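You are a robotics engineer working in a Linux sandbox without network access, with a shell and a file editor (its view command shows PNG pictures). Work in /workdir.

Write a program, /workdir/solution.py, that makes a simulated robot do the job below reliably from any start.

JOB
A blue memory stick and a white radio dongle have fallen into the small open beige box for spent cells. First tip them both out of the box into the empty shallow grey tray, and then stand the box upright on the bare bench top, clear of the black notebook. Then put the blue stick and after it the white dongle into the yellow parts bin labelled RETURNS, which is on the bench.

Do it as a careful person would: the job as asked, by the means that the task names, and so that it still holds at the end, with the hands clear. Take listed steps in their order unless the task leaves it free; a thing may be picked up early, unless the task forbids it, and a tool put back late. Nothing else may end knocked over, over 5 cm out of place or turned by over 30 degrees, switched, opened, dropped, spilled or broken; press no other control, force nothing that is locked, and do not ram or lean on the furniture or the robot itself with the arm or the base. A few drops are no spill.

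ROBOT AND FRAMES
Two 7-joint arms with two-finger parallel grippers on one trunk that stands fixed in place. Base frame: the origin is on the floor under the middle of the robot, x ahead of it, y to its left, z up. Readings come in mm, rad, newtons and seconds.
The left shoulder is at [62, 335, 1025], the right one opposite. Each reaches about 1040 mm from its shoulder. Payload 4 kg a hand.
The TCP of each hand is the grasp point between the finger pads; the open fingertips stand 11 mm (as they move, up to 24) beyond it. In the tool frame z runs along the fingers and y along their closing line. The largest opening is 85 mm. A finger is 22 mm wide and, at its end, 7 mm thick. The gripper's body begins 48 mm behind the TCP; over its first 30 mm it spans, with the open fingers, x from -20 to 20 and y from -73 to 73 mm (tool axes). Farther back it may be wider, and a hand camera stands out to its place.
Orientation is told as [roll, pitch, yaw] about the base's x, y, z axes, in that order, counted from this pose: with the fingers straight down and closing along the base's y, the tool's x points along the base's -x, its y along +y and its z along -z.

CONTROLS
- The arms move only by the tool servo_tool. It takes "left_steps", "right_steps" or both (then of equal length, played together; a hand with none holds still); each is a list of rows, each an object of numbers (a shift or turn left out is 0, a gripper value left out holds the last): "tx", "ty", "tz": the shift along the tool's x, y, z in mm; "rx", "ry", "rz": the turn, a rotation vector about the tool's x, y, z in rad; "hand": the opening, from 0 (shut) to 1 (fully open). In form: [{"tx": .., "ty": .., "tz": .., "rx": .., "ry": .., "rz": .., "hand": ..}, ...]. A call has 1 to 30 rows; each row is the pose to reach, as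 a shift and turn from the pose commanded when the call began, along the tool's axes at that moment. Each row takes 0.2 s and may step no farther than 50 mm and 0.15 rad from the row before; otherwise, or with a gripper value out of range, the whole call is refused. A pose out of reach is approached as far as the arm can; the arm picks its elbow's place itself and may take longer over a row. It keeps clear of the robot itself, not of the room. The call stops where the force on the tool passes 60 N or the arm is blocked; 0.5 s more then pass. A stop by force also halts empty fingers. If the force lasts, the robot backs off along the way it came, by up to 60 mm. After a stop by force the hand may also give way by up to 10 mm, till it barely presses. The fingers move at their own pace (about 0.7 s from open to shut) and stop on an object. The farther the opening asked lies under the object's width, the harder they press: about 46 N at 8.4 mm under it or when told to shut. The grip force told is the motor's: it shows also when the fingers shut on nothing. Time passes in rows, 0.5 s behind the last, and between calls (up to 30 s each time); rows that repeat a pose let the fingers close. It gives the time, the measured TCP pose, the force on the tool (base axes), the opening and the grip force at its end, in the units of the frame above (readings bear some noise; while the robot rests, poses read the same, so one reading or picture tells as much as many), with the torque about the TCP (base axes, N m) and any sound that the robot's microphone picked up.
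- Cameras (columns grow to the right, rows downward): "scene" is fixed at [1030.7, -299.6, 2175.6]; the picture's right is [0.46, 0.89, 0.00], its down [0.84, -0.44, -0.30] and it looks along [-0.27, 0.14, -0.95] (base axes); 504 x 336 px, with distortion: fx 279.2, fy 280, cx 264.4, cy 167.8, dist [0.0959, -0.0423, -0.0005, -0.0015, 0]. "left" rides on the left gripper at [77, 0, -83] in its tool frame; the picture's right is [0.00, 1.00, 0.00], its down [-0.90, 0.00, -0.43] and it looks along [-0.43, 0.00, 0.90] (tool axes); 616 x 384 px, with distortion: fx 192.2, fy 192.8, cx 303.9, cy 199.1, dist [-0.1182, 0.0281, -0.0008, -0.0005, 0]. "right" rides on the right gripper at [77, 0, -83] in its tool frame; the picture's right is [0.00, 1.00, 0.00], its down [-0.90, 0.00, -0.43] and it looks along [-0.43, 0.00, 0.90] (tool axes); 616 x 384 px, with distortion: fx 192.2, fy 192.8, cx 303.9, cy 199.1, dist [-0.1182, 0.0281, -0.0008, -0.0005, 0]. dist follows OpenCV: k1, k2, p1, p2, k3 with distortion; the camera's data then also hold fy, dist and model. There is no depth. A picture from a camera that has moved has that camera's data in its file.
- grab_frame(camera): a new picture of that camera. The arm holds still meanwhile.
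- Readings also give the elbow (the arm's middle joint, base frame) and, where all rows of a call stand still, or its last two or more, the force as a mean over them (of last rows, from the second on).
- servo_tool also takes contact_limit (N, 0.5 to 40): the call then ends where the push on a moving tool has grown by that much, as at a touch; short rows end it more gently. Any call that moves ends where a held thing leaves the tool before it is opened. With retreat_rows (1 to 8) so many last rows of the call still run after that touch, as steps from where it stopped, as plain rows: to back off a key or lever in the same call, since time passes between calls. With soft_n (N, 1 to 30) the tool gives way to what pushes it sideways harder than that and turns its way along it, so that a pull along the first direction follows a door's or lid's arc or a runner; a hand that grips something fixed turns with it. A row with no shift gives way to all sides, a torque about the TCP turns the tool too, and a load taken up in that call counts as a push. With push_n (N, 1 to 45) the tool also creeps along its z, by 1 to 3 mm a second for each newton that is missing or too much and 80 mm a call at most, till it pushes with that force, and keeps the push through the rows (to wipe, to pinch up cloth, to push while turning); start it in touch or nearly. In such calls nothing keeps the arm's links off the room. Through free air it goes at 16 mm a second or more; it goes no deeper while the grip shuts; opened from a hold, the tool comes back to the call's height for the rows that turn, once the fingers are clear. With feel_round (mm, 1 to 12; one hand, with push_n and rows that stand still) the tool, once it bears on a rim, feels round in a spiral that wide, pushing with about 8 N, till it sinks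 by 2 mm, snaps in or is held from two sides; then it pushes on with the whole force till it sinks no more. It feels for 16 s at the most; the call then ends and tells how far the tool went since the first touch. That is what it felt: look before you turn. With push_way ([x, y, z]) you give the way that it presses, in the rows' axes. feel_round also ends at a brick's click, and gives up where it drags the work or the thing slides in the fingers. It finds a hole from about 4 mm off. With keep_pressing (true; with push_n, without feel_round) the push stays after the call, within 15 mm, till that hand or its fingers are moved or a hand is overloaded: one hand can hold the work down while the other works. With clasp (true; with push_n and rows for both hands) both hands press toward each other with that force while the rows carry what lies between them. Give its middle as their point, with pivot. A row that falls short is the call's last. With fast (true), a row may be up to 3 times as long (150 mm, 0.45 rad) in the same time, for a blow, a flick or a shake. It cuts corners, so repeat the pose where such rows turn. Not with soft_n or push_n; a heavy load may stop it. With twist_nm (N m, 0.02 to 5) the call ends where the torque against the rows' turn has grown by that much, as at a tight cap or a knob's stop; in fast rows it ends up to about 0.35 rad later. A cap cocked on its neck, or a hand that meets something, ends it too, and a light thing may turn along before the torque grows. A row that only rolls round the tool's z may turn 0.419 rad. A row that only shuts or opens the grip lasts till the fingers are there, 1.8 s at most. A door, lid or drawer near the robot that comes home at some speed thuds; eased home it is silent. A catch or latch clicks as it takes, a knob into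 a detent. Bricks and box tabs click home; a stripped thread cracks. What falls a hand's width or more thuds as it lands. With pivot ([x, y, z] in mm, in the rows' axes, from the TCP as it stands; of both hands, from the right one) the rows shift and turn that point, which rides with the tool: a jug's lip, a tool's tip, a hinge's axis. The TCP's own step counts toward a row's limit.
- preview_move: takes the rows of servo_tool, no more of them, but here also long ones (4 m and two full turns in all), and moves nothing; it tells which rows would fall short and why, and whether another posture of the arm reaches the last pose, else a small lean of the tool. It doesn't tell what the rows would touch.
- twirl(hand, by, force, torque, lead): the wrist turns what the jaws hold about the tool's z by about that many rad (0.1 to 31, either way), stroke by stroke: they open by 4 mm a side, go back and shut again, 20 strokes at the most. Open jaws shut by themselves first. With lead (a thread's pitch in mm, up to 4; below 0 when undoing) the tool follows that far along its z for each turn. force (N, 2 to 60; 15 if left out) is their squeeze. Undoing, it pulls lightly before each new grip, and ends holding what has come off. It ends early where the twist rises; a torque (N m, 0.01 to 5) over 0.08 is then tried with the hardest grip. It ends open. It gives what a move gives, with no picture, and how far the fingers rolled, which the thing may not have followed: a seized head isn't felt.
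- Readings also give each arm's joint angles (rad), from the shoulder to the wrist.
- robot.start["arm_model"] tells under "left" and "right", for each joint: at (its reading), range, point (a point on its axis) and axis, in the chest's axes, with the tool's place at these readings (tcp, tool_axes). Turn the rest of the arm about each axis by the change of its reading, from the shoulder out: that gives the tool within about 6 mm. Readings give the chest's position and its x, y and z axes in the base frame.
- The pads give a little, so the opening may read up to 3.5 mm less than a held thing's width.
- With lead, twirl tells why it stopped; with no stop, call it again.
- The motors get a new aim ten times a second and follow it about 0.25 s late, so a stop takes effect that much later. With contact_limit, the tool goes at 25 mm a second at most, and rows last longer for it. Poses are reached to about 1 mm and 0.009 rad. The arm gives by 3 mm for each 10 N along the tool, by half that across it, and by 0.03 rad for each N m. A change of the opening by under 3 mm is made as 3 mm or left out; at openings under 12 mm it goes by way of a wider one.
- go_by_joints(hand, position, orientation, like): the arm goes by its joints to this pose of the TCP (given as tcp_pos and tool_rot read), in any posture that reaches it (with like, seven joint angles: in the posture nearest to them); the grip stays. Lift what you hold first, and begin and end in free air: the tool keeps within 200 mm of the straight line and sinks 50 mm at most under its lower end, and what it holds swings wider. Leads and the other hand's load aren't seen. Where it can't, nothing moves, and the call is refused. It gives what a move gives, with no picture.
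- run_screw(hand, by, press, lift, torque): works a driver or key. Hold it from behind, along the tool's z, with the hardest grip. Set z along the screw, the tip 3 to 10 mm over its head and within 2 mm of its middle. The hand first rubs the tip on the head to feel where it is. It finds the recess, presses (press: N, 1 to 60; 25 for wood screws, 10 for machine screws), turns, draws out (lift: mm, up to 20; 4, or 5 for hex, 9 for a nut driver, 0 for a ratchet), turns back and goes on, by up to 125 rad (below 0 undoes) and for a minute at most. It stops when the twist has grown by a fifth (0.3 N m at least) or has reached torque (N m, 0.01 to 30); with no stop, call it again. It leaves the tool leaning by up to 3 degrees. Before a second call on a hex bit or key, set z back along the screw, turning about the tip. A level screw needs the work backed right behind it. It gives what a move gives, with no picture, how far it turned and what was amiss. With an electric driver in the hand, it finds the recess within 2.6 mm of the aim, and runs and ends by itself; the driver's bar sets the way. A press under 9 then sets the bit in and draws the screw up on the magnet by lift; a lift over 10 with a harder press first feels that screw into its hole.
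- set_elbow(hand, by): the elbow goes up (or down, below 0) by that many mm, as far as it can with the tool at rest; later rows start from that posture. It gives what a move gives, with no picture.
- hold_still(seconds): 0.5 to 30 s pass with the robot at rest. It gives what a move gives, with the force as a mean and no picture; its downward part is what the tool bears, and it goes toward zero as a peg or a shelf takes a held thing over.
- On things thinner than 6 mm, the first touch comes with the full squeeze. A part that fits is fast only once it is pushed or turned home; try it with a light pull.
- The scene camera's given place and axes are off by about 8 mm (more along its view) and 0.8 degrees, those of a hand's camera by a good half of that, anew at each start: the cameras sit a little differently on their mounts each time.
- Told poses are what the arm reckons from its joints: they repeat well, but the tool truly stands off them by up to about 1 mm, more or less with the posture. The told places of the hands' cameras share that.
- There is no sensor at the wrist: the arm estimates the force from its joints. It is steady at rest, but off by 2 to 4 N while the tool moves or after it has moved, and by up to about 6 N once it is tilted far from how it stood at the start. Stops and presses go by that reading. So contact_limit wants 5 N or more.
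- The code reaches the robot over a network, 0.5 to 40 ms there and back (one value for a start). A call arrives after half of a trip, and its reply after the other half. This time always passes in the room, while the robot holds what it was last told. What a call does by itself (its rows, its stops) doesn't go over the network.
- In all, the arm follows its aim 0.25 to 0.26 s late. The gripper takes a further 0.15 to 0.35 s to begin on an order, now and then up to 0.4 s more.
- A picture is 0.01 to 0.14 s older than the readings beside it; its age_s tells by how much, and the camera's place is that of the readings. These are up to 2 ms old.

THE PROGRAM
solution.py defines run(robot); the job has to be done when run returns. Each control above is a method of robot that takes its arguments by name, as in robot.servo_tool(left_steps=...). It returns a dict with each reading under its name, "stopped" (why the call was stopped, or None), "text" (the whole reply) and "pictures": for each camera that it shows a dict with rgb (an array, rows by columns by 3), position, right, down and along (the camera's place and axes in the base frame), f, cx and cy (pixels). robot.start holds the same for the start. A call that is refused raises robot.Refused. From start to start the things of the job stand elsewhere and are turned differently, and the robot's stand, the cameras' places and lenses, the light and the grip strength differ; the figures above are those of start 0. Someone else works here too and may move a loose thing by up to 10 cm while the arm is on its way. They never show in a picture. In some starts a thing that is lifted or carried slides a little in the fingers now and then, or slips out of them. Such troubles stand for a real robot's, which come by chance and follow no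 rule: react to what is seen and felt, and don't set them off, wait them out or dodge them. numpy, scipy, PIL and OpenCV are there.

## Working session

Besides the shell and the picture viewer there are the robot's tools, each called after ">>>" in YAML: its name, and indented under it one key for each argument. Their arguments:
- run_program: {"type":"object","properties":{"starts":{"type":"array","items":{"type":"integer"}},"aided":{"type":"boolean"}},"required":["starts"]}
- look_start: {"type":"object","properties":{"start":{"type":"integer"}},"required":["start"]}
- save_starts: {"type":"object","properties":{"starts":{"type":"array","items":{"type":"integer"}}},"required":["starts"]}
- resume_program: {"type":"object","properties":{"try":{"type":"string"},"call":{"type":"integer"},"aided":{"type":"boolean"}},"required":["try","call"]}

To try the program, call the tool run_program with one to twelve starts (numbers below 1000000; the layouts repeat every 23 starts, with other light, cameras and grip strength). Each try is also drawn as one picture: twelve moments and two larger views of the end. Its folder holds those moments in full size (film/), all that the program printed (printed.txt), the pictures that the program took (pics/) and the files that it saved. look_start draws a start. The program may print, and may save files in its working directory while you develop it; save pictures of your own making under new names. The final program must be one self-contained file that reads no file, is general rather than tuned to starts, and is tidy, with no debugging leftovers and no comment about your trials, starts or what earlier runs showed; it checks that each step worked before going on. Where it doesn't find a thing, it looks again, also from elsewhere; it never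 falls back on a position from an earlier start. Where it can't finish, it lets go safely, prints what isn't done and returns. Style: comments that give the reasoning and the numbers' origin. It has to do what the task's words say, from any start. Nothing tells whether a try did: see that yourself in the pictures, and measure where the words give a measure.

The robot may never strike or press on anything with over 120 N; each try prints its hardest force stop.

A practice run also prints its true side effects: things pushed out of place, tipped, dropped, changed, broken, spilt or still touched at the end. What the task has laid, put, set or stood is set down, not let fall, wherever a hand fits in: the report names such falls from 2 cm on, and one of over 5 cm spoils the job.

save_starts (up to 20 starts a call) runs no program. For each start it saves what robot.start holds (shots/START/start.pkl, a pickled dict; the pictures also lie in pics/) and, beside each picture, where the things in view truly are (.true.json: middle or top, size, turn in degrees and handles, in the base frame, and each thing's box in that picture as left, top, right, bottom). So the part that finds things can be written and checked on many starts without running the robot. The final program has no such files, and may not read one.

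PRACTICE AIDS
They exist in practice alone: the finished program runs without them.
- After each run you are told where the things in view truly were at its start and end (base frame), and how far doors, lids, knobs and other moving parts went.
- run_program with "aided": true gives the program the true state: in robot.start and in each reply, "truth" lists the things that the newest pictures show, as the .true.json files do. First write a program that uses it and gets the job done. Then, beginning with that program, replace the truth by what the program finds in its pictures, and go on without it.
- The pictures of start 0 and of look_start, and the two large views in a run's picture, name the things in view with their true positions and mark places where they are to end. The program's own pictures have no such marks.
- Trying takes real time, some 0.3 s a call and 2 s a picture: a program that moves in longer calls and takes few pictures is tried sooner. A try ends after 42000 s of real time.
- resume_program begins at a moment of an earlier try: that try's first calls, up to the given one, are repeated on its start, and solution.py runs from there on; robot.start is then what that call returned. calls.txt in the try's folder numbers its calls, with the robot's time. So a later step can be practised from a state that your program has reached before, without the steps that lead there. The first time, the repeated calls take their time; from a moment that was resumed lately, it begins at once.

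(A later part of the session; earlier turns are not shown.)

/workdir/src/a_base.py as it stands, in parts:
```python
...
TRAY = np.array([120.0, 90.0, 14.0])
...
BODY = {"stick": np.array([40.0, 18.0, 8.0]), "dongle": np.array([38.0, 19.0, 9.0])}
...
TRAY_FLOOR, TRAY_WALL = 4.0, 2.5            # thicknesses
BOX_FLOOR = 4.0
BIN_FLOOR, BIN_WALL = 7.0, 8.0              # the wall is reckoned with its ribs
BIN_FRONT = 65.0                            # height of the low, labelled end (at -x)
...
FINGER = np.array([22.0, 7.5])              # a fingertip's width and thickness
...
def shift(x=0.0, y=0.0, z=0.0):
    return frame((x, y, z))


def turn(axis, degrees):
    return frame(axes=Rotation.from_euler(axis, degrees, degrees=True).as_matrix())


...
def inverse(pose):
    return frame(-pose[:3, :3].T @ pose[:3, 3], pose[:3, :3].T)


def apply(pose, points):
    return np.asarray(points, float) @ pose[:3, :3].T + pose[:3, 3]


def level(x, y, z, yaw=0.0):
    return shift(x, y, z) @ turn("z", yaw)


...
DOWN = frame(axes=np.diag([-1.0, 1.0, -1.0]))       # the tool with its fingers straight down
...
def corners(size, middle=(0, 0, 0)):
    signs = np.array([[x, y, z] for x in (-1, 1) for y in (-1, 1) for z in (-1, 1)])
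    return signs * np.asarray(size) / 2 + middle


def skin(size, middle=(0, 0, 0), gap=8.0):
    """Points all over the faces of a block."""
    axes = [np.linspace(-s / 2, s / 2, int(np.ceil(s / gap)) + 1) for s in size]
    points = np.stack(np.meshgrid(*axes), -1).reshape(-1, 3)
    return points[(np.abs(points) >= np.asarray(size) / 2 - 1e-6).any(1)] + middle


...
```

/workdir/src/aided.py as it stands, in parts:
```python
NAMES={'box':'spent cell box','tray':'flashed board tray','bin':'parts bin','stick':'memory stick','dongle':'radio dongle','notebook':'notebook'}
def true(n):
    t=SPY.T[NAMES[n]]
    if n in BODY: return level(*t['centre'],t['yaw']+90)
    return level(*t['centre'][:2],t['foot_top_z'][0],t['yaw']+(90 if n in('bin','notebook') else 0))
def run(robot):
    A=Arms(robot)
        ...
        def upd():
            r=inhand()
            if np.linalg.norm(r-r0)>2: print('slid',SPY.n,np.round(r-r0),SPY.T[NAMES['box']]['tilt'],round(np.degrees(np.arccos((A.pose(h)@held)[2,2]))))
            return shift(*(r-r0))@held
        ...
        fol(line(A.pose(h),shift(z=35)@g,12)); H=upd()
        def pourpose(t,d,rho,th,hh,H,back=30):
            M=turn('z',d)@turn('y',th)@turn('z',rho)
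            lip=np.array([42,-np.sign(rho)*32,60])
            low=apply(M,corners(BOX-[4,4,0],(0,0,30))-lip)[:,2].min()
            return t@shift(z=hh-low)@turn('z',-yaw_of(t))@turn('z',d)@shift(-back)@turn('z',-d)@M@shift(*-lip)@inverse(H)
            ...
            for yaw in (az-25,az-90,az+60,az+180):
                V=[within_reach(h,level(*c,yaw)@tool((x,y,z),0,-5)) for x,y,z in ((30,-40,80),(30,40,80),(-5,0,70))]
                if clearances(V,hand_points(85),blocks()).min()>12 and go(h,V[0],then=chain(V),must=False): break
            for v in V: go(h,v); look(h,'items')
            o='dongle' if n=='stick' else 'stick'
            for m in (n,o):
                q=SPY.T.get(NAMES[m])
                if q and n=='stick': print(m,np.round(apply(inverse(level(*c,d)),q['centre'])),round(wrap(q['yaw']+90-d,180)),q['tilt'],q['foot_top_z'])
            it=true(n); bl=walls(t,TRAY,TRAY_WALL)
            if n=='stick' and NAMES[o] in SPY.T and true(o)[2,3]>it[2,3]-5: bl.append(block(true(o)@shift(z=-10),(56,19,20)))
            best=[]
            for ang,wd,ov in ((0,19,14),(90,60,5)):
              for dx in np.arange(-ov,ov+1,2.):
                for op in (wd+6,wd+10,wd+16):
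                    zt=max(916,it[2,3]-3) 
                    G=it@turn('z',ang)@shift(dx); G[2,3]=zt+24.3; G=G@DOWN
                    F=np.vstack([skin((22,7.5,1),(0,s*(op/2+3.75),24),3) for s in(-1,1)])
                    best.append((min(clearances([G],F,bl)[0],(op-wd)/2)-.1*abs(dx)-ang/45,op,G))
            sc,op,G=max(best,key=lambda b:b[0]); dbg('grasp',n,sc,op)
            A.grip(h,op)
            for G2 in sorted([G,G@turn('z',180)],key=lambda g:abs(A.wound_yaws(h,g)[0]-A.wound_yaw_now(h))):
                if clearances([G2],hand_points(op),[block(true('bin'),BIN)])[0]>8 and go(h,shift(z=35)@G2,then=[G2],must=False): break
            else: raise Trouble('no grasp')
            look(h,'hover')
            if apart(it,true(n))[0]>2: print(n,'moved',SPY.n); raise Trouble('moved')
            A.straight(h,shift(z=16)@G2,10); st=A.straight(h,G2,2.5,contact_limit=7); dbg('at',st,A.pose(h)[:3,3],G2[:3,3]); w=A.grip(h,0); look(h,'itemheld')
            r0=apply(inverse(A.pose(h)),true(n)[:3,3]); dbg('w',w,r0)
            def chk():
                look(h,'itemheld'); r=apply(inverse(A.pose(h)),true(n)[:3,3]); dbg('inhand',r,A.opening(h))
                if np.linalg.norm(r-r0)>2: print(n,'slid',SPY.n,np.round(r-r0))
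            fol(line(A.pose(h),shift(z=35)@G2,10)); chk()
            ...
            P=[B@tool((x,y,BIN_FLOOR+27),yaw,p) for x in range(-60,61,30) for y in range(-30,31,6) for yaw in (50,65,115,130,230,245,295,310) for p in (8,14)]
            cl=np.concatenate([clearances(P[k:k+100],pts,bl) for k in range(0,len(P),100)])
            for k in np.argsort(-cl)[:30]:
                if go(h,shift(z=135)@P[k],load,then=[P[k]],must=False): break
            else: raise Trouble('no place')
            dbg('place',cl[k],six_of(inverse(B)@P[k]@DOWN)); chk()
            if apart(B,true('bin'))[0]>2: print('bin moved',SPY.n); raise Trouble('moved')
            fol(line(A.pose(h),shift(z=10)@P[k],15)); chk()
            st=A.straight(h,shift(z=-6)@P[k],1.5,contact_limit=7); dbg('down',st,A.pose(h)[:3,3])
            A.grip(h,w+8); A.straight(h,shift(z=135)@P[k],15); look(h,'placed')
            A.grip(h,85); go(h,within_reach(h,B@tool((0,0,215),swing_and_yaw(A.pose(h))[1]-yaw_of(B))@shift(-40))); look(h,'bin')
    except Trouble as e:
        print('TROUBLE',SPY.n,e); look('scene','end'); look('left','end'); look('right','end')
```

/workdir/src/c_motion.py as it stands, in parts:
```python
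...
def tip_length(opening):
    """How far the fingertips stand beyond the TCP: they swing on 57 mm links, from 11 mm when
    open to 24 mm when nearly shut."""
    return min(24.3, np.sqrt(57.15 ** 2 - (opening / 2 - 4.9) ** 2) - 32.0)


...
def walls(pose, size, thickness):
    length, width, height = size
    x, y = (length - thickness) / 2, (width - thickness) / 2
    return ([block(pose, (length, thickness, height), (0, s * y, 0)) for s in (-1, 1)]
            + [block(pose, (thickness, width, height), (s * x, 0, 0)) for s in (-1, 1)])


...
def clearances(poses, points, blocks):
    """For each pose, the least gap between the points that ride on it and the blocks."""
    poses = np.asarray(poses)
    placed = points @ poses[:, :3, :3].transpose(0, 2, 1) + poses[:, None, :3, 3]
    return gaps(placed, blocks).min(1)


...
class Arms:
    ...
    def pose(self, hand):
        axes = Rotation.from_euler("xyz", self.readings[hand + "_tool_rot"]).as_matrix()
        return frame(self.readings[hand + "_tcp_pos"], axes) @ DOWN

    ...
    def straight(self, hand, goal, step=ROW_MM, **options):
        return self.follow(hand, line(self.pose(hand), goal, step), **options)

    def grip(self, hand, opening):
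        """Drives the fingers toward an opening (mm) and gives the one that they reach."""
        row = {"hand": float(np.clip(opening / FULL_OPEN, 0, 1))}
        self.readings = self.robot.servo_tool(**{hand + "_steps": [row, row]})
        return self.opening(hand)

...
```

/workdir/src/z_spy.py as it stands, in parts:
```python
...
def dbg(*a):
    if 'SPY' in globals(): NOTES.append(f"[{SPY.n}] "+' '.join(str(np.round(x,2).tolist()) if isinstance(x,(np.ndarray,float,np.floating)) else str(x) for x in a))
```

View /workdir/m1.png

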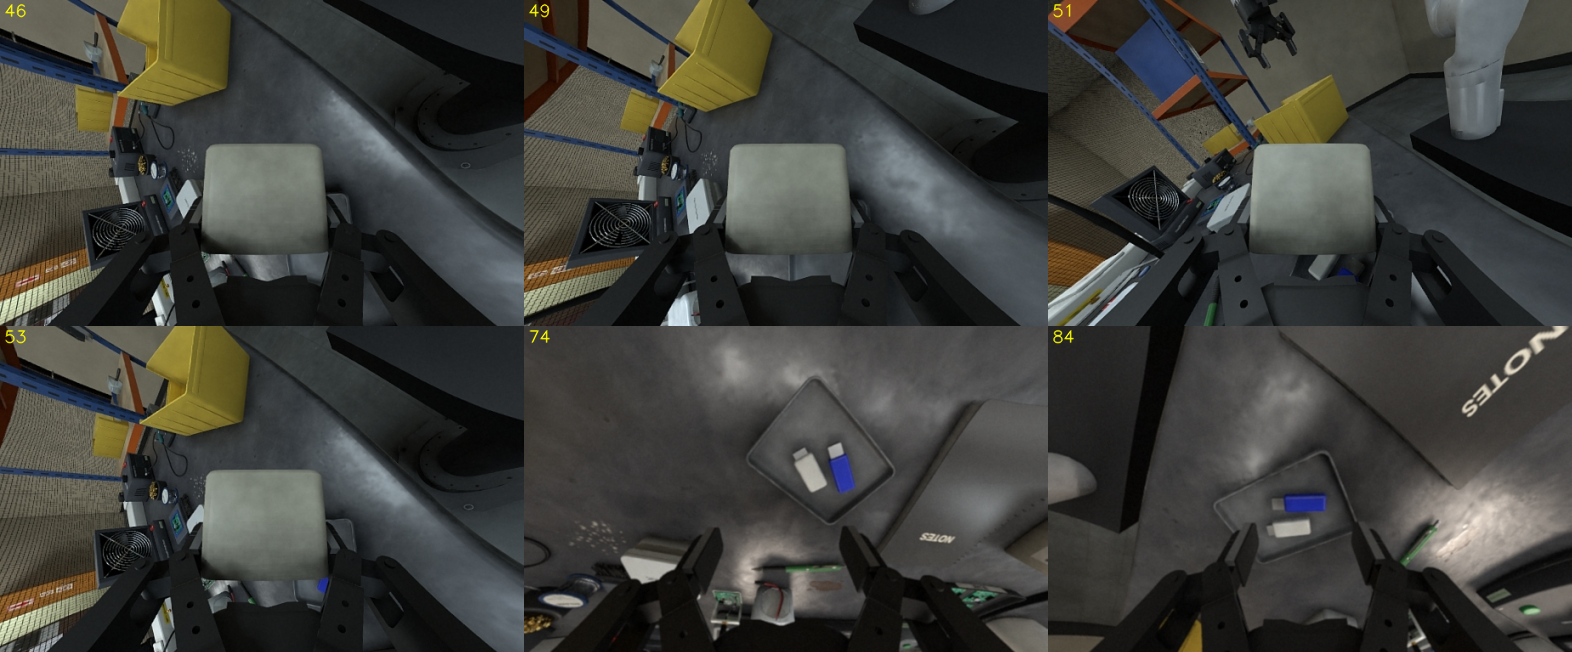

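```bash
cd /workdir; sed -i 's/BIN_FLOOR, BIN_WALL = 7.0, 8.0/BIN_FLOOR, BIN_WALL = 4.0, 8.0/' src/a_base.py; cat > src/d_plan.py <<'E'


# ---------------------------------------------------------------------------------------------
# Choosing a pinch on the stick or the dongle
# ---------------------------------------------------------------------------------------------
def solid(pose, size):
    """An obstacle: a block round the origin of `pose`."""
    return inverse(pose), np.asarray(size) / 2


def pinches(name, pose, ground, blocks):
    """Pinches from above as (merit, room, tool pose, opening, width), the best first. `room` is
    the least gap that the fingers keep while they come down and while they shut."""
    size = BODY[name]
    up = int(np.argmax(np.abs(pose[2, :3])))
    found = []
    for across in {0, 1, 2} - {up}:
        along = 3 - up - across
        heading = np.degrees(np.arctan2(pose[1, across], pose[0, across])) - 90
        flat = level(*pose[:3, 3], heading)
        width = np.ptp(apply(inverse(flat) @ pose, corners(size))[:, 1])
        axis = apply(inverse(flat) @ pose, np.eye(3)[along])
        slope = axis[2] / axis[0]
        # A pinch across a slanting axis meets only edges; one from end to end meets the plug.
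        flaw = 8 * abs(pose[2, across]) + (1.5 if across == 0 else 0)
        for opening in width + np.array([4.0, 6.0, 9.0, 13.0]):
            reach = (opening - width) / 2 + FINGER[1]
            sweep = np.vstack([skin((FINGER[0], reach, 0), (0, side * (width + reach) / 2, z), 2.4)
                               for side in (-1, 1) for z in (0, 7, 14)])
            for offset in np.arange(-1, 1.01, 0.125) * (size[along] / 2 + 1):
                inward = np.clip(offset, 4 - size[along] / 2, size[along] / 2 - 4)
                top = pose[2, 3] + slope * inward + size[up] / 2
                for tips in {max(ground + 1.8, top - depth) for depth in (12.0, 7.0, 5.0)}:
                    place = flat @ shift(offset, 0, tips - pose[2, 3])
                    room = min((opening - width) / 2, clearances([place], sweep, blocks)[0])
                    merit = (min(room, 2.0) * 2 + min(room, 5.0) + 0.6 * min(top - tips, 7.0)
                             - 0.008 * offset ** 2 - 0.03 * abs(offset) - flaw)
                    grasp = place @ shift(z=tip_length(width)) @ DOWN
                    found.append((merit, room, grasp, opening, width))
    return sorted(found, key=lambda pinch: -pinch[0])
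E
python3 - <<'E'
s=open('/workdir/src/aided.py').read()
a=s.index("            it=true(n); bl=walls"); b=s.index("            A.grip(h,op)")
s=s[:a]+'''            t=true('tray'); it=true(n); bl=walls(t,TRAY,TRAY_WALL)
            if n=='stick' and NAMES[o] in SPY.T: bl.append(solid(true(o),BODY[o]))
            sc,room,G,op,wd=pinches(n,it,914,bl)[0]; dbg('grasp',n,sc,room,op,wd)
'''+s[b:]
s=s.replace("    if n in BODY: return level(*t['centre'],t['yaw']+90)","""    if n in BODY:
        hgt=t['foot_top_z'][1]-t['foot_top_z'][0]
        return level(*t['centre'],t['yaw']+90)@turn('x',90 if hgt>16 and abs(t['tilt']-90)<3 else 0)""")
s=s.replace("st=A.straight(h,shift(z=-6)@P[k],1.5","st=A.straight(h,shift(z=-10)@P[k],1.5")
s=s.replace("if np.linalg.norm(r-r0)>2: print('slid'","if np.linalg.norm(r-r0)>4: print('slid'").replace("if np.linalg.norm(r-r0)>2: print(n,'slid'","if np.linalg.norm(r-r0)>4: print(n,'slid'")
s=s.replace("def pourpose(t,d,rho,th,hh,H,back=30)","def pourpose(t,d,rho,th,hh,H,back=32)")
open('/workdir/src/aided.py','w').write(s)
E
cat src/a_base.py src/c_motion.py src/d_plan.py src/aided.py src/z_spy.py > solution.py
```

```text
(no output)
```

>>> run_program:
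  starts: [23,24,25,26,27,28,29,30,31,32,33,34]
  aided: true

```text
start 23: the program ran to its end; ended at 171 s after 139 calls; force stops 0; side effects: none; picture: runs/010_start23/film.png
truly, at the start (base frame, mm): spent cell box middle [580.0, 200.0, 953.0], turned 0.0 degrees; flashed board tray middle [615.0, 14.0, 917.0], turned -58.0 degrees; bench top top [730.0, -90.0, 910.0], turned -90.0 degrees; parts bin middle [545.0, -317.0, 972.0], turned -179.0 degrees; radio dongle middle [576.0, 200.0, 939.0], turned -90.0 degrees; notebook middle [590.0, 210.0, 916.0], turned -90.0 degrees
truly, at the end (base frame, mm): spent cell box middle [605.0, 381.0, 940.0], turned 15.0 degrees; flashed board tray middle [615.0, 14.0, 917.0], turned -58.0 degrees; bench top top [730.0, -90.0, 910.0], turned -90.0 degrees; memory stick middle [575.0, -254.0, 918.0], turned -64.0 degrees; parts bin middle [545.0, -317.0, 972.0], turned -179.0 degrees; radio dongle middle [516.0, -315.0, 918.0], turned 66.0 degrees; case lid middle [745.0, -150.0, 945.0], turned -90.0 degrees; field case middle [745.0, -150.0, 927.0], turned -90.0 degrees; bench brush middle [811.0, -214.0, 916.0], turned -90.0 degrees; soldering iron middle [770.0, -571.0, 949.0], turned -90.0 degrees; solder reel middle [851.0, -340.0, 926.0], turned -90.0 degrees; iron cord middle [832.0, -506.0, 917.0]; repair board middle [880.0, -250.0, 926.0], turned -90.0 degrees; microfibre cloth middle [663.0, 658.0, 921.0], its own corners [[553.0, 751.0, 922.0], [568.0, 554.0, 921.0], [766.0, 568.0, 921.0], [751.0, 765.0, 921.0]], 100% lying open; board holder middle [880.0, -250.0, 917.0], turned -90.0 degrees; notebook middle [590.0, 210.0, 916.0], turned -90.0 degrees
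truly, parts that move: start button slides from 0 (shut) to 2 (open) mm: -0 at the start, -0 to -0 on the way, -0 at the end; sweep button slides from 0 (shut) to 2 (open) mm: -0 at the start, -0 to -0 on the way, -0 at the end; analyser switch turns from -12 (shut) to 12 (open) degrees: -12 at the start, -12 to -12 on the way, -12 at the end; flash button slides from 0 (shut) to 2 (open) mm: -0 at the start, -0 to -0 on the way, -0 at the end
stick [36. 10.  8.] -2 90 [914.0, 922.0]
dongle [ -7. -11.   8.] -25 90 [914.0, 923.0]

start 24: the program crashed; ended at 0 s after 0 calls; force stops 0; side effects: none; picture: runs/010_start24/film.png
truly, at the start (base frame, mm): spent cell box middle [580.0, 250.0, 953.0], turned 0.0 degrees; flashed board tray middle [519.0, 90.0, 917.0], turned -13.0 degrees; bench top top [730.0, -40.0, 910.0], turned -90.0 degrees; parts bin middle [493.0, -298.0, 972.0], turned -170.0 degrees; radio dongle middle [576.0, 250.0, 939.0], turned -90.0 degrees
truly, at the end (base frame, mm): spent cell box middle [580.0, 250.0, 953.0], turned 0.0 degrees; flashed board tray middle [519.0, 90.0, 917.0], turned -13.0 degrees; bench top top [730.0, -40.0, 910.0], turned -90.0 degrees; parts bin middle [493.0, -298.0, 972.0], turned -170.0 degrees; radio dongle middle [576.0, 250.0, 939.0], turned -90.0 degrees
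Traceback (most recent call last):
  File "solution.py", line 524, in run
    try: _run(SPY)
         ~~~~^^^^^
  File "solution.py", line 403, in run
    if h=='right': park('left')
                   ~~~~^^^^^^^^
  File "solution.py", line 399, in park
    def park(h): go(h,tool((430,470*SIDE[h],1140),45*SIDE[h] if 0 else 60*SIDE[h]))
                 ~~^^^^^^^^^^^^^^^^^^^^^^^^^^^^^^^^^^^^^^^^^^^^^^^^^^^^^^^^^^^^^^^^
  File "solution.py", line 392, in go
    rows=A.route(h,goal,pts,blocks(skip),then)
                            ~~~~~~^^^^^^
  File "solution.py", line 387, in blocks
    if n not in skip: b.append(block(true(n),s))
                                     ~~~~^^^
  File "solution.py", line 376, in true
    t=SPY.T[NAMES[n]]
      ~~~~~^^^^^^^^^^
KeyError: 'notebook'

start 25: the program ran to its end; ended at 182 s after 142 calls; force stops 0; side effects: none; picture: runs/010_start25/film.png
truly, at the start (base frame, mm): spent cell box middle [530.0, 150.0, 953.0], turned 0.0 degrees; flashed board tray middle [560.0, -24.0, 917.0], turned 140.0 degrees; bench top top [680.0, -140.0, 910.0], turned -90.0 degrees; parts bin middle [553.0, -261.0, 972.0], turned 3.0 degrees; radio dongle middle [526.0, 150.0, 939.0], turned -90.0 degrees; notebook middle [540.0, 160.0, 916.0], turned -90.0 degrees
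truly, at the end (base frame, mm): spent cell box middle [553.0, 331.0, 940.0], turned 15.0 degrees; flashed board tray middle [560.0, -24.0, 917.0], turned 140.0 degrees; bench top top [680.0, -140.0, 910.0], turned -90.0 degrees; memory stick middle [583.0, -291.0, 918.0], turned 28.0 degrees; parts bin middle [553.0, -261.0, 972.0], turned 3.0 degrees; radio dongle middle [527.0, -300.0, 918.0], turned 133.0 degrees; case lid middle [695.0, -200.0, 945.0], turned -90.0 degrees; antenna middle [819.0, -123.0, 1042.0], turned -84.0 degrees; bench brush middle [761.0, -264.0, 916.0], turned -90.0 degrees; pack 09 battery plug middle [732.0, -71.0, 914.0], turned -2.0 degrees; battery lead middle [735.0, -44.0, 934.0]; microfibre cloth middle [613.0, 608.0, 921.0], its own corners [[503.0, 701.0, 922.0], [518.0, 504.0, 921.0], [716.0, 518.0, 921.0], [701.0, 715.0, 921.0]], 100% lying open; pen middle [680.0, -20.0, 915.0], turned -78.0 degrees; sensor node middle [800.0, -125.0, 930.0], turned -84.0 degrees; repair board middle [830.0, -300.0, 926.0], turned -90.0 degrees; board holder middle [830.0, -300.0, 917.0], turned -90.0 degrees
truly, parts that move: flash button slides from 0 (shut) to 2 (open) mm: -0 at the start, -0 to -0 on the way, -0 at the end; start button slides from 0 (shut) to 2 (open) mm: -0 at the start, -0 to -0 on the way, -0 at the end; analyser switch turns from -12 (shut) to 12 (open) degrees: -12 at the start, -12 to -12 on the way, -12 at the end; sweep button slides from 0 (shut) to 2 (open) mm: -0 at the start, -0 to -0 on the way, -0 at the end
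slid 58 [-5.  0.  6.] 3 0
stick [ 14. -10.   8.] -13 90 [914.0, 922.0]
dongle [ 2. 17.  8.] -1 90 [914.0, 923.0]

start 26: the program ran to its end; ended at 99 s after 77 calls; force stops 0; side effects: none; picture: runs/010_start26/film.png
truly, at the start (base frame, mm): spent cell box middle [480.0, 200.0, 953.0], turned 0.0 degrees; flashed board tray middle [398.0, 31.0, 917.0], turned 20.0 degrees; bench top top [630.0, -90.0, 910.0], turned -90.0 degrees; parts bin middle [428.0, -172.0, 972.0], turned 60.0 degrees; radio dongle middle [476.0, 200.0, 939.0], turned -90.0 degrees; notebook middle [490.0, 210.0, 916.0], turned -90.0 degrees; case lid middle [645.0, -150.0, 945.0], turned -90.0 degrees; field case middle [645.0, -150.0, 927.0], turned -90.0 degrees; pen middle [630.0, 30.0, 915.0], turned -78.0 degrees
truly, at the end (base frame, mm): spent cell box middle [505.0, 381.0, 940.0], turned 15.0 degrees; flashed board tray middle [398.0, 31.0, 917.0], turned 20.0 degrees; bench top top [630.0, -90.0, 910.0], turned -90.0 degrees; memory stick middle [367.0, 35.0, 918.0], turned 106.0 degrees; parts bin middle [428.0, -172.0, 972.0], turned 60.0 degrees; radio dongle middle [410.0, 28.0, 918.0], turned 107.0 degrees; radio board middle [682.0, 368.0, 918.0], turned -93.0 degrees; notebook middle [490.0, 210.0, 916.0], turned -90.0 degrees; radio board middle [682.0, 442.0, 918.0], turned -88.0 degrees; blank board tray middle [710.0, 405.0, 917.0], turned -90.0 degrees; radio board middle [739.0, 368.0, 918.0], turned -91.0 degrees; radio board middle [739.0, 442.0, 918.0], turned -89.0 degrees; microfibre cloth middle [563.0, 658.0, 921.0], its own corners [[453.0, 751.0, 922.0], [468.0, 554.0, 921.0], [666.0, 568.0, 921.0], [651.0, 765.0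, 921.0]], 100% lying open; soldering iron middle [670.0, -571.0, 949.0], turned -90.0 degrees; mug middle [750.0, 590.0, 967.0], turned 110.0 degrees; iron rest middle [670.0, -588.0, 937.0], turned -90.0 degrees
truly, parts that move: flash button slides from 0 (shut) to 2 (open) mm: -0 at the start, -0 to -0 on the way, -0 at the end
TROUBLE 74 no route left [ 430.  470. 1140.]

start 27: the program ran to its end; ended at 67 s after 62 calls; force stops 0; side effects: cell box tipped; cell box is still touched; picture: runs/010_start27/film.png
truly, at the start (base frame, mm): spent cell box middle [530.0, 250.0, 953.0], turned 0.0 degrees; flashed board tray middle [530.0, 83.0, 917.0], turned -98.0 degrees; bench top top [680.0, -40.0, 910.0], turned -90.0 degrees; parts bin middle [489.0, -125.0, 972.0], turned -113.0 degrees; radio dongle middle [526.0, 250.0, 939.0], turned -90.0 degrees; notebook middle [540.0, 260.0, 916.0], turned -90.0 degrees; case lid middle [695.0, -100.0, 945.0], turned -90.0 degrees
truly, at the end (base frame, mm): spent cell box middle [526.0, 41.0, 990.0], turned -37.0 degrees; flashed board tray middle [530.0, 83.0, 917.0], turned -98.0 degrees; bench top top [680.0, -40.0, 910.0], turned -90.0 degrees; memory stick middle [534.0, 86.0, 918.0], turned 3.0 degrees; parts bin middle [489.0, -125.0, 972.0], turned -113.0 degrees; pen middle [680.0, 80.0, 915.0], turned -78.0 degrees; notebook middle [540.0, 260.0, 916.0], turned -90.0 degrees; case lid middle [695.0, -100.0, 945.0], turned -90.0 degrees; field case middle [695.0, -100.0, 927.0], turned -90.0 degrees; battery pack middle [790.0, 55.0, 939.0], turned -92.0 degrees; sensor node middle [800.0, -25.0, 930.0], turned -84.0 degrees; antenna middle [819.0, -23.0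, 1042.0], turned -84.0 degrees; soldering iron middle [720.0, -521.0, 949.0], turned -90.0 degrees; bench brush middle [761.0, -164.0, 916.0], turned -90.0 degrees; iron rest middle [720.0, -538.0, 937.0], turned -90.0 degrees; sweep button middle [882.0, -18.0, 948.0], slid to -0.0 (shut 0.0, open 2.0)
truly, parts that move: sweep button slides from 0 (shut) to 2 (open) mm: -0 at the start, -0 to -0 on the way, -0 at the end
TROUBLE 59 no route left [536.01503129 427.53564925 973.20793568]

start 28: the program ran to its end; ended at 180 s after 141 calls; force stops 0; side effects: none; picture: runs/010_start28/film.png
truly, at the start (base frame, mm): spent cell box middle [530.0, 200.0, 953.0], turned 0.0 degrees; flashed board tray middle [578.0, -31.0, 917.0], turned -14.0 degrees; bench top top [680.0, -90.0, 910.0], turned -90.0 degrees; parts bin middle [460.0, -375.0, 972.0], turned 26.0 degrees; radio dongle middle [526.0, 200.0, 939.0], turned -90.0 degrees; notebook middle [540.0, 210.0, 916.0], turned -90.0 degrees
truly, at the end (base frame, mm): spent cell box middle [554.0, 381.0, 940.0], turned 15.0 degrees; flashed board tray middle [577.0, -30.0, 917.0], turned -14.0 degrees; bench top top [680.0, -90.0, 910.0], turned -90.0 degrees; memory stick middle [553.0, -4.0, 918.0], turned 26.0 degrees; parts bin middle [460.0, -375.0, 973.0], turned 26.0 degrees; radio dongle middle [536.0, -30.0, 923.0], turned 150.0 degrees; microfibre cloth middle [613.0, 658.0, 921.0], its own corners [[503.0, 751.0, 922.0], [518.0, 554.0, 921.0], [716.0, 568.0, 921.0], [701.0, 765.0, 921.0]], 100% lying open; soldering iron middle [720.0, -571.0, 949.0], turned -90.0 degrees; notebook middle [540.0, 210.0, 916.0], turned -90.0 degrees; radio board middle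 [732.0, 442.0, 918.0], turned -88.0 degrees; iron rest middle [720.0, -588.0, 937.0], turned -90.0 degrees; radio board middle [732.0, 368.0, 918.0], turned -93.0 degrees; case lid middle [695.0, -150.0, 945.0], turned -90.0 degrees; blank board tray middle [760.0, 405.0, 917.0], turned -90.0 degrees; iron cord middle [782.0, -506.0, 917.0]; field case middle [695.0, -150.0, 927.0], turned -90.0 degrees
truly, parts that move: flash button slides from 0 (shut) to 2 (open) mm: -0 at the start, -0 to -0 on the way, -0 at the end; sweep button slides from 0 (shut) to 2 (open) mm: -0 at the start, -0 to -0 on the way, -0 at the end; analyser switch turns from -12 (shut) to 12 (open) degrees: -12 at the start, -12 to -12 on the way, -12 at the end; start button slides from 0 (shut) to 2 (open) mm: -0 at the start, -0 to -0 on the way, -0 at the end
stick [ 29. -22.   8.] -54 90 [914.0, 922.0]
dongle [41.  6. 13.] 11 90 [914.0, 933.0]
stick slid 92 [-0. -1. 25.]
stick slid 95 [ 265. -145.  197.]
stick slid 97 [ 295. -144.   75.]
dongle slid 128 [ 0. -1. 30.]
dongle slid 131 [270. -56. 193.]
dongle slid 133 [301. -56.  71.]

start 29: the program ran to its end; ended at 79 s after 58 calls; force stops 0; side effects: none; picture: runs/010_start29/film.png
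truly, at the start (base frame, mm): spent cell box middle [480.0, 200.0, 953.0], turned 0.0 degrees; flashed board tray middle [530.0, -42.0, 917.0], turned 95.0 degrees; bench top top [630.0, -90.0, 910.0], turned -90.0 degrees; parts bin middle [441.0, -273.0, 972.0], turned 64.0 degrees; radio dongle middle [476.0, 200.0, 939.0], turned -90.0 degrees; notebook middle [490.0, 210.0, 916.0], turned -90.0 degrees; case lid middle [645.0, -150.0, 945.0], turned -90.0 degrees; field case middle [645.0, -150.0, 927.0], turned -90.0 degrees; pen middle [630.0, 30.0, 915.0], turned -78.0 degrees
truly, at the end (base frame, mm): spent cell box middle [513.0, 283.0, 953.0], turned 20.0 degrees; flashed board tray middle [530.0, -43.0, 917.0], turned 96.0 degrees; bench top top [630.0, -90.0, 910.0], turned -90.0 degrees; memory stick middle [527.0, -43.0, 918.0], turned 16.0 degrees; parts bin middle [441.0, -273.0, 972.0], turned 64.0 degrees; radio dongle middle [544.0, -32.0, 918.0], turned 19.0 degrees; notebook middle [490.0, 210.0, 916.0], turned -90.0 degrees; radio board middle [682.0, 368.0, 918.0], turned -93.0 degrees; radio board middle [682.0, 442.0, 918.0], turned -88.0 degrees; blank board tray middle [710.0, 405.0, 917.0], turned -90.0 degrees; radio board middle [739.0, 368.0, 918.0], turned -91.0 degrees; radio board middle [739.0, 442.0, 918.0], turned -89.0 degrees; soldering iron middle [670.0, -571.0, 949.0], turned -90.0 degrees; microfibre cloth middle [563.0, 658.0, 921.0], its own corners [[453.0, 751.0, 922.0], [468.0, 554.0, 921.0], [666.0, 568.0, 921.0], [651.0, 765.0, 921.0]], 100% lying open; iron rest middle [670.0, -588.0, 937.0], turned -90.0 degrees; mug middle [750.0, 590.0, 967.0], turned 110.0 degrees
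truly, parts that move: flash button slides from 0 (shut) to 2 (open) mm: -0 at the start, -0 to -0 on the way, -0 at the end; sweep button slides from 0 (shut) to 2 (open) mm: -0 at the start, -0 to -0 on the way, -0 at the end
STOP 55 stopped in row 16 (left hand): the held thing left the tool; the commanded pose is now the measured one
TROUBLE 55 stop

start 30: the program ran to its end; ended at 89 s after 63 calls; force stops 0; side effects: none; picture: runs/010_start30/film.png
truly, at the start (base frame, mm): spent cell box middle [480.0, 250.0, 953.0], turned 0.0 degrees; flashed board tray middle [511.0, 2.0, 917.0], turned -145.0 degrees; bench top top [630.0, -40.0, 910.0], turned -90.0 degrees; parts bin middle [446.0, -203.0, 972.0], turned -94.0 degrees; radio dongle middle [476.0, 250.0, 939.0], turned -90.0 degrees; notebook middle [490.0, 260.0, 916.0], turned -90.0 degrees; case lid middle [645.0, -100.0, 945.0], turned -90.0 degrees; field case middle [645.0, -100.0, 927.0], turned -90.0 degrees; pen middle [630.0, 80.0, 915.0], turned -78.0 degrees
truly, at the end (base frame, mm): spent cell box middle [504.0, 415.0, 940.0], turned 5.0 degrees; flashed board tray middle [511.0, 2.0, 917.0], turned -145.0 degrees; bench top top [630.0, -40.0, 910.0], turned -90.0 degrees; memory stick middle [500.0, 6.0, 918.0], turned 113.0 degrees; parts bin middle [446.0, -203.0, 972.0], turned -94.0 degrees; radio dongle middle [529.0, -14.0, 918.0], turned 130.0 degrees; notebook middle [490.0, 260.0, 916.0], turned -90.0 degrees; radio board middle [682.0, 418.0, 918.0], turned -93.0 degrees; radio board middle [682.0, 492.0, 918.0], turned -88.0 degrees; blank board tray middle [710.0, 455.0, 917.0], turned -90.0 degrees; radio board middle [739.0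, 418.0, 918.0], turned -91.0 degrees; radio board middle [739.0, 492.0, 918.0], turned -89.0 degrees; soldering iron middle [670.0, -521.0, 949.0], turned -90.0 degrees; microfibre cloth middle [563.0, 708.0, 921.0], its own corners [[453.0, 801.0, 922.0], [468.0, 604.0, 921.0], [666.0, 618.0, 921.0], [651.0, 815.0, 921.0]], 100% lying open; iron rest middle [670.0, -538.0, 937.0], turned -90.0 degrees; mug middle [750.0, 640.0, 967.0], turned 110.0 degrees
truly, parts that move: sweep button slides from 0 (shut) to 2 (open) mm: -0 at the start, -0 to -0 on the way, -0 at the end; analyser switch turns from -12 (shut) to 12 (open) degrees: -12 at the start, -12 to -12 on the way, -12 at the end; flash button slides from 0 (shut) to 2 (open) mm: -0 at the start, -0 to -0 on the way, -0 at the end
slid 51 [4. 0. 5.] 78 75
slid 54 [ 5. -0.  5.] 93 90
slid 56 [ 4. -1.  5.] 131 128
slid 58 [ 4. -1.  5.] 83 80
STOP 60 stopped in row 30 (left hand): the held thing left the tool; the commanded pose is now the measured one
TROUBLE 60 stop

start 31: the program ran to its end; ended at 181 s after 141 calls; force stops 0; side effects: none; picture: runs/010_start31/film.png
truly, at the start (base frame, mm): spent cell box middle [480.0, 200.0, 953.0], turned 0.0 degrees; flashed board tray middle [425.0, -103.0, 917.0], turned -49.0 degrees; bench top top [630.0, -90.0, 910.0], turned -90.0 degrees; parts bin middle [441.0, -365.0, 972.0], turned 143.0 degrees; radio dongle middle [476.0, 200.0, 939.0], turned -90.0 degrees; notebook middle [490.0, 210.0, 916.0], turned -90.0 degrees; case lid middle [645.0, -150.0, 945.0], turned -90.0 degrees; field case middle [645.0, -150.0, 927.0], turned -90.0 degrees
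truly, at the end (base frame, mm): spent cell box middle [506.0, 381.0, 940.0], turned 15.0 degrees; flashed board tray middle [425.0, -103.0, 917.0], turned -49.0 degrees; bench top top [630.0, -90.0, 910.0], turned -90.0 degrees; memory stick middle [448.0, -409.0, 918.0], turned -62.0 degrees; parts bin middle [441.0, -365.0, 972.0], turned 143.0 degrees; radio dongle middle [398.0, -373.0, 918.0], turned -103.0 degrees; soldering iron middle [670.0, -571.0, 949.0], turned -90.0 degrees; microfibre cloth middle [563.0, 658.0, 921.0], its own corners [[453.0, 751.0, 922.0], [468.0, 554.0, 921.0], [666.0, 568.0, 921.0], [651.0, 765.0, 921.0]], 100% lying open; case lid middle [645.0, -150.0, 945.0], turned -90.0 degrees; radio board middle [682.0, 442.0, 918.0], turned -88.0 degrees; field case middle [645.0, -150.0, 927.0], turned -90.0 degrees; bench brush middle [711.0, -214.0, 916.0], turned -90.0 degrees; notebook middle [490.0, 210.0, 916.0], turned -90.0 degrees; solder reel middle [751.0, -340.0, 926.0], turned -90.0 degrees; iron cord middle [732.0, -506.0, 917.0]; radio board middle [682.0, 368.0, 918.0], turned -93.0 degrees
truly, parts that move: flash button slides from 0 (shut) to 2 (open) mm: -0 at the start, -0 to -0 on the way, -0 at the end
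stick [12. 27.  8.] -13 90 [914.0, 922.0]
dongle [-0.  2.  8.] -27 90 [914.0, 923.0]

start 32: the program ran to its end; ended at 172 s after 140 calls; force stops 0; side effects: none; picture: runs/010_start32/film.png
truly, at the start (base frame, mm): spent cell box middle [480.0, 150.0, 953.0], turned 0.0 degrees; flashed board tray middle [412.0, -52.0, 917.0], turned -118.0 degrees; bench top top [630.0, -140.0, 910.0], turned -90.0 degrees; parts bin middle [446.0, -484.0, 972.0], turned 23.0 degrees; radio dongle middle [476.0, 150.0, 939.0], turned -90.0 degrees; notebook middle [490.0, 160.0, 916.0], turned -90.0 degrees; case lid middle [645.0, -200.0, 945.0], turned -90.0 degrees; field case middle [645.0, -200.0, 927.0], turned -90.0 degrees; pen middle [630.0, -20.0, 915.0], turned -78.0 degrees
truly, at the end (base frame, mm): spent cell box middle [503.0, 331.0, 940.0], turned 15.0 degrees; flashed board tray middle [410.0, -53.0, 917.0], turned -118.0 degrees; bench top top [630.0, -140.0, 910.0], turned -90.0 degrees; memory stick middle [487.0, -502.0, 918.0], turned 88.0 degrees; parts bin middle [446.0, -484.0, 973.0], turned 23.0 degrees; radio dongle middle [405.0, -62.0, 923.0], turned -117.0 degrees; microfibre cloth middle [563.0, 608.0, 921.0], its own corners [[453.0, 701.0, 922.0], [468.0, 504.0, 921.0], [666.0, 518.0, 921.0], [651.0, 715.0, 921.0]], 100% lying open; soldering iron middle [670.0, -621.0, 949.0], turned -90.0 degrees; iron rest middle [670.0, -638.0, 937.0], turned -90.0 degrees; iron cord middle [732.0, -556.0, 917.0]; radio board middle [682.0, 392.0, 918.0], turned -88.0 degrees; case lid middle [645.0, -200.0, 945.0], turned -90.0 degrees; solder reel middle [751.0, -390.0, 926.0], turned -90.0 degrees; bench brush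 middle [711.0, -264.0, 916.0], turned -90.0 degrees; field case middle [645.0, -200.0, 927.0], turned -90.0 degrees; radio board middle [682.0, 318.0, 918.0], turned -93.0 degrees
truly, parts that move: flash button slides from 0 (shut) to 2 (open) mm: -0 at the start, -0 to -0 on the way, -0 at the end
slid 46 [ 1. -0.  5.] 76 75
slid 49 [ 0. -0.  5.] 91 90
slid 51 [ 1. -1.  5.] 129 128
slid 53 [-2. -0.  7.] 79 80
slid 56 [ 2. -0. 15.] 3 0
stick [26.  1.  8.] -28 90 [914.0, 922.0]
dongle [-10.  -1.  13.] 71 90 [914.0, 933.0]
dongle slid 127 [ 0.  1. 23.]
dongle slid 130 [-360.  355.   33.]
dongle slid 132 [-329.  353.  -85.]

start 33: the program ran to its end; ended at 36 s after 36 calls; force stops 0; side effects: none; picture: runs/010_start33/film.png
truly, at the start (base frame, mm): spent cell box middle [530.0, 250.0, 953.0], turned 0.0 degrees; flashed board tray middle [513.0, 59.0, 917.0], turned -63.0 degrees; bench top top [680.0, -40.0, 910.0], turned -90.0 degrees; parts bin middle [480.0, -159.0, 972.0], turned -106.0 degrees; radio dongle middle [526.0, 250.0, 939.0], turned -90.0 degrees; notebook middle [540.0, 260.0, 916.0], turned -90.0 degrees; case lid middle [695.0, -100.0, 945.0], turned -90.0 degrees; field case middle [695.0, -100.0, 927.0], turned -90.0 degrees
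truly, at the end (base frame, mm): spent cell box middle [530.0, 250.0, 953.0], turned 0.0 degrees; flashed board tray middle [513.0, 59.0, 917.0], turned -63.0 degrees; bench top top [680.0, -40.0, 910.0], turned -90.0 degrees; memory stick middle [528.0, 250.0, 931.0], turned -90.0 degrees; parts bin middle [480.0, -159.0, 972.0], turned -106.0 degrees; radio dongle middle [526.0, 250.0, 939.0], turned -90.0 degrees; pen middle [680.0, 80.0, 915.0], turned -78.0 degrees; notebook middle [540.0, 260.0, 916.0], turned -90.0 degrees; battery lead middle [735.0, 56.0, 934.0]; pack 09 battery plug middle [732.0, 29.0, 914.0], turned -2.0 degrees; case lid middle [695.0, -100.0, 945.0], turned -90.0 degrees; field case middle [695.0, -100.0, 927.0], turned -90.0 degrees; battery pack middle [790.0, 55.0, 939.0], turned -92.0 degrees; antenna middle [819.0, -23.0, 1042.0], turned -84.0 degrees; soldering iron middle [720.0, -521.0, 949.0], turned -90.0 degrees; iron rest middle [720.0, -538.0, 937.0], turned -90.0 degrees
TROUBLE 33 no route left [ 540.  250. 1073.]

start 34: the program ran to its end; ended at 176 s after 142 calls; force stops 0; side effects: none; picture: runs/010_start34/film.png
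truly, at the start (base frame, mm): spent cell box middle [480.0, 200.0, 953.0], turned 0.0 degrees; flashed board tray middle [508.0, 47.0, 917.0], turned 149.0 degrees; bench top top [630.0, -90.0, 910.0], turned -90.0 degrees; parts bin middle [499.0, -203.0, 972.0], turned -179.0 degrees; radio dongle middle [476.0, 200.0, 939.0], turned -90.0 degrees; notebook middle [490.0, 210.0, 916.0], turned -90.0 degrees; case lid middle [645.0, -150.0, 945.0], turned -90.0 degrees; pen middle [630.0, 30.0, 915.0], turned -78.0 degrees; battery lead middle [685.0, 6.0, 934.0]
truly, at the end (base frame, mm): spent cell box middle [504.0, 382.0, 940.0], turned 15.0 degrees; flashed board tray middle [508.0, 47.0, 917.0], turned 149.0 degrees; bench top top [630.0, -90.0, 910.0], turned -90.0 degrees; memory stick middle [532.0, -171.0, 918.0], turned -154.0 degrees; parts bin middle [499.0, -203.0, 972.0], turned -179.0 degrees; radio dongle middle [471.0, -236.0, 918.0], turned 116.0 degrees; case lid middle [645.0, -150.0, 945.0], turned -90.0 degrees; antenna middle [769.0, -73.0, 1042.0], turned -84.0 degrees; bench brush middle [711.0, -214.0, 916.0], turned -90.0 degrees; pack 09 battery plug middle [682.0, -21.0, 914.0], turned -2.0 degrees; battery lead middle [685.0, 6.0, 934.0]; microfibre cloth middle [563.0, 658.0, 921.0], its own corners [[453.0, 751.0, 922.0], [468.0, 554.0, 921.0], [666.0, 568.0, 921.0], [651.0, 765.0, 921.0]], 100% lying open; pen middle [630.0, 30.0, 915.0], turned -78.0 degrees; sensor node middle [750.0, -75.0, 930.0], turned -84.0 degrees; repair board middle [780.0, -250.0, 926.0], turned -90.0 degrees; board holder middle [780.0, -250.0, 917.0], turned -90.0 degrees
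truly, parts that move: flash button slides from 0 (shut) to 2 (open) mm: -0 at the start, -0 to -0 on the way, -0 at the end; start button slides from 0 (shut) to 2 (open) mm: -0 at the start, -0 to -0 on the way, -0 at the end; analyser switch turns from -12 (shut) to 12 (open) degrees: -12 at the start, -12 to -12 on the way, -12 at the end; sweep button slides from 0 (shut) to 2 (open) mm: -0 at the start, -0 to -0 on the way, -0 at the end
stick [-7. -4.  8.] -38 90 [914.0, 922.0]
dongle [24. 10.  8.] 8 90 [914.0, 923.0]
```

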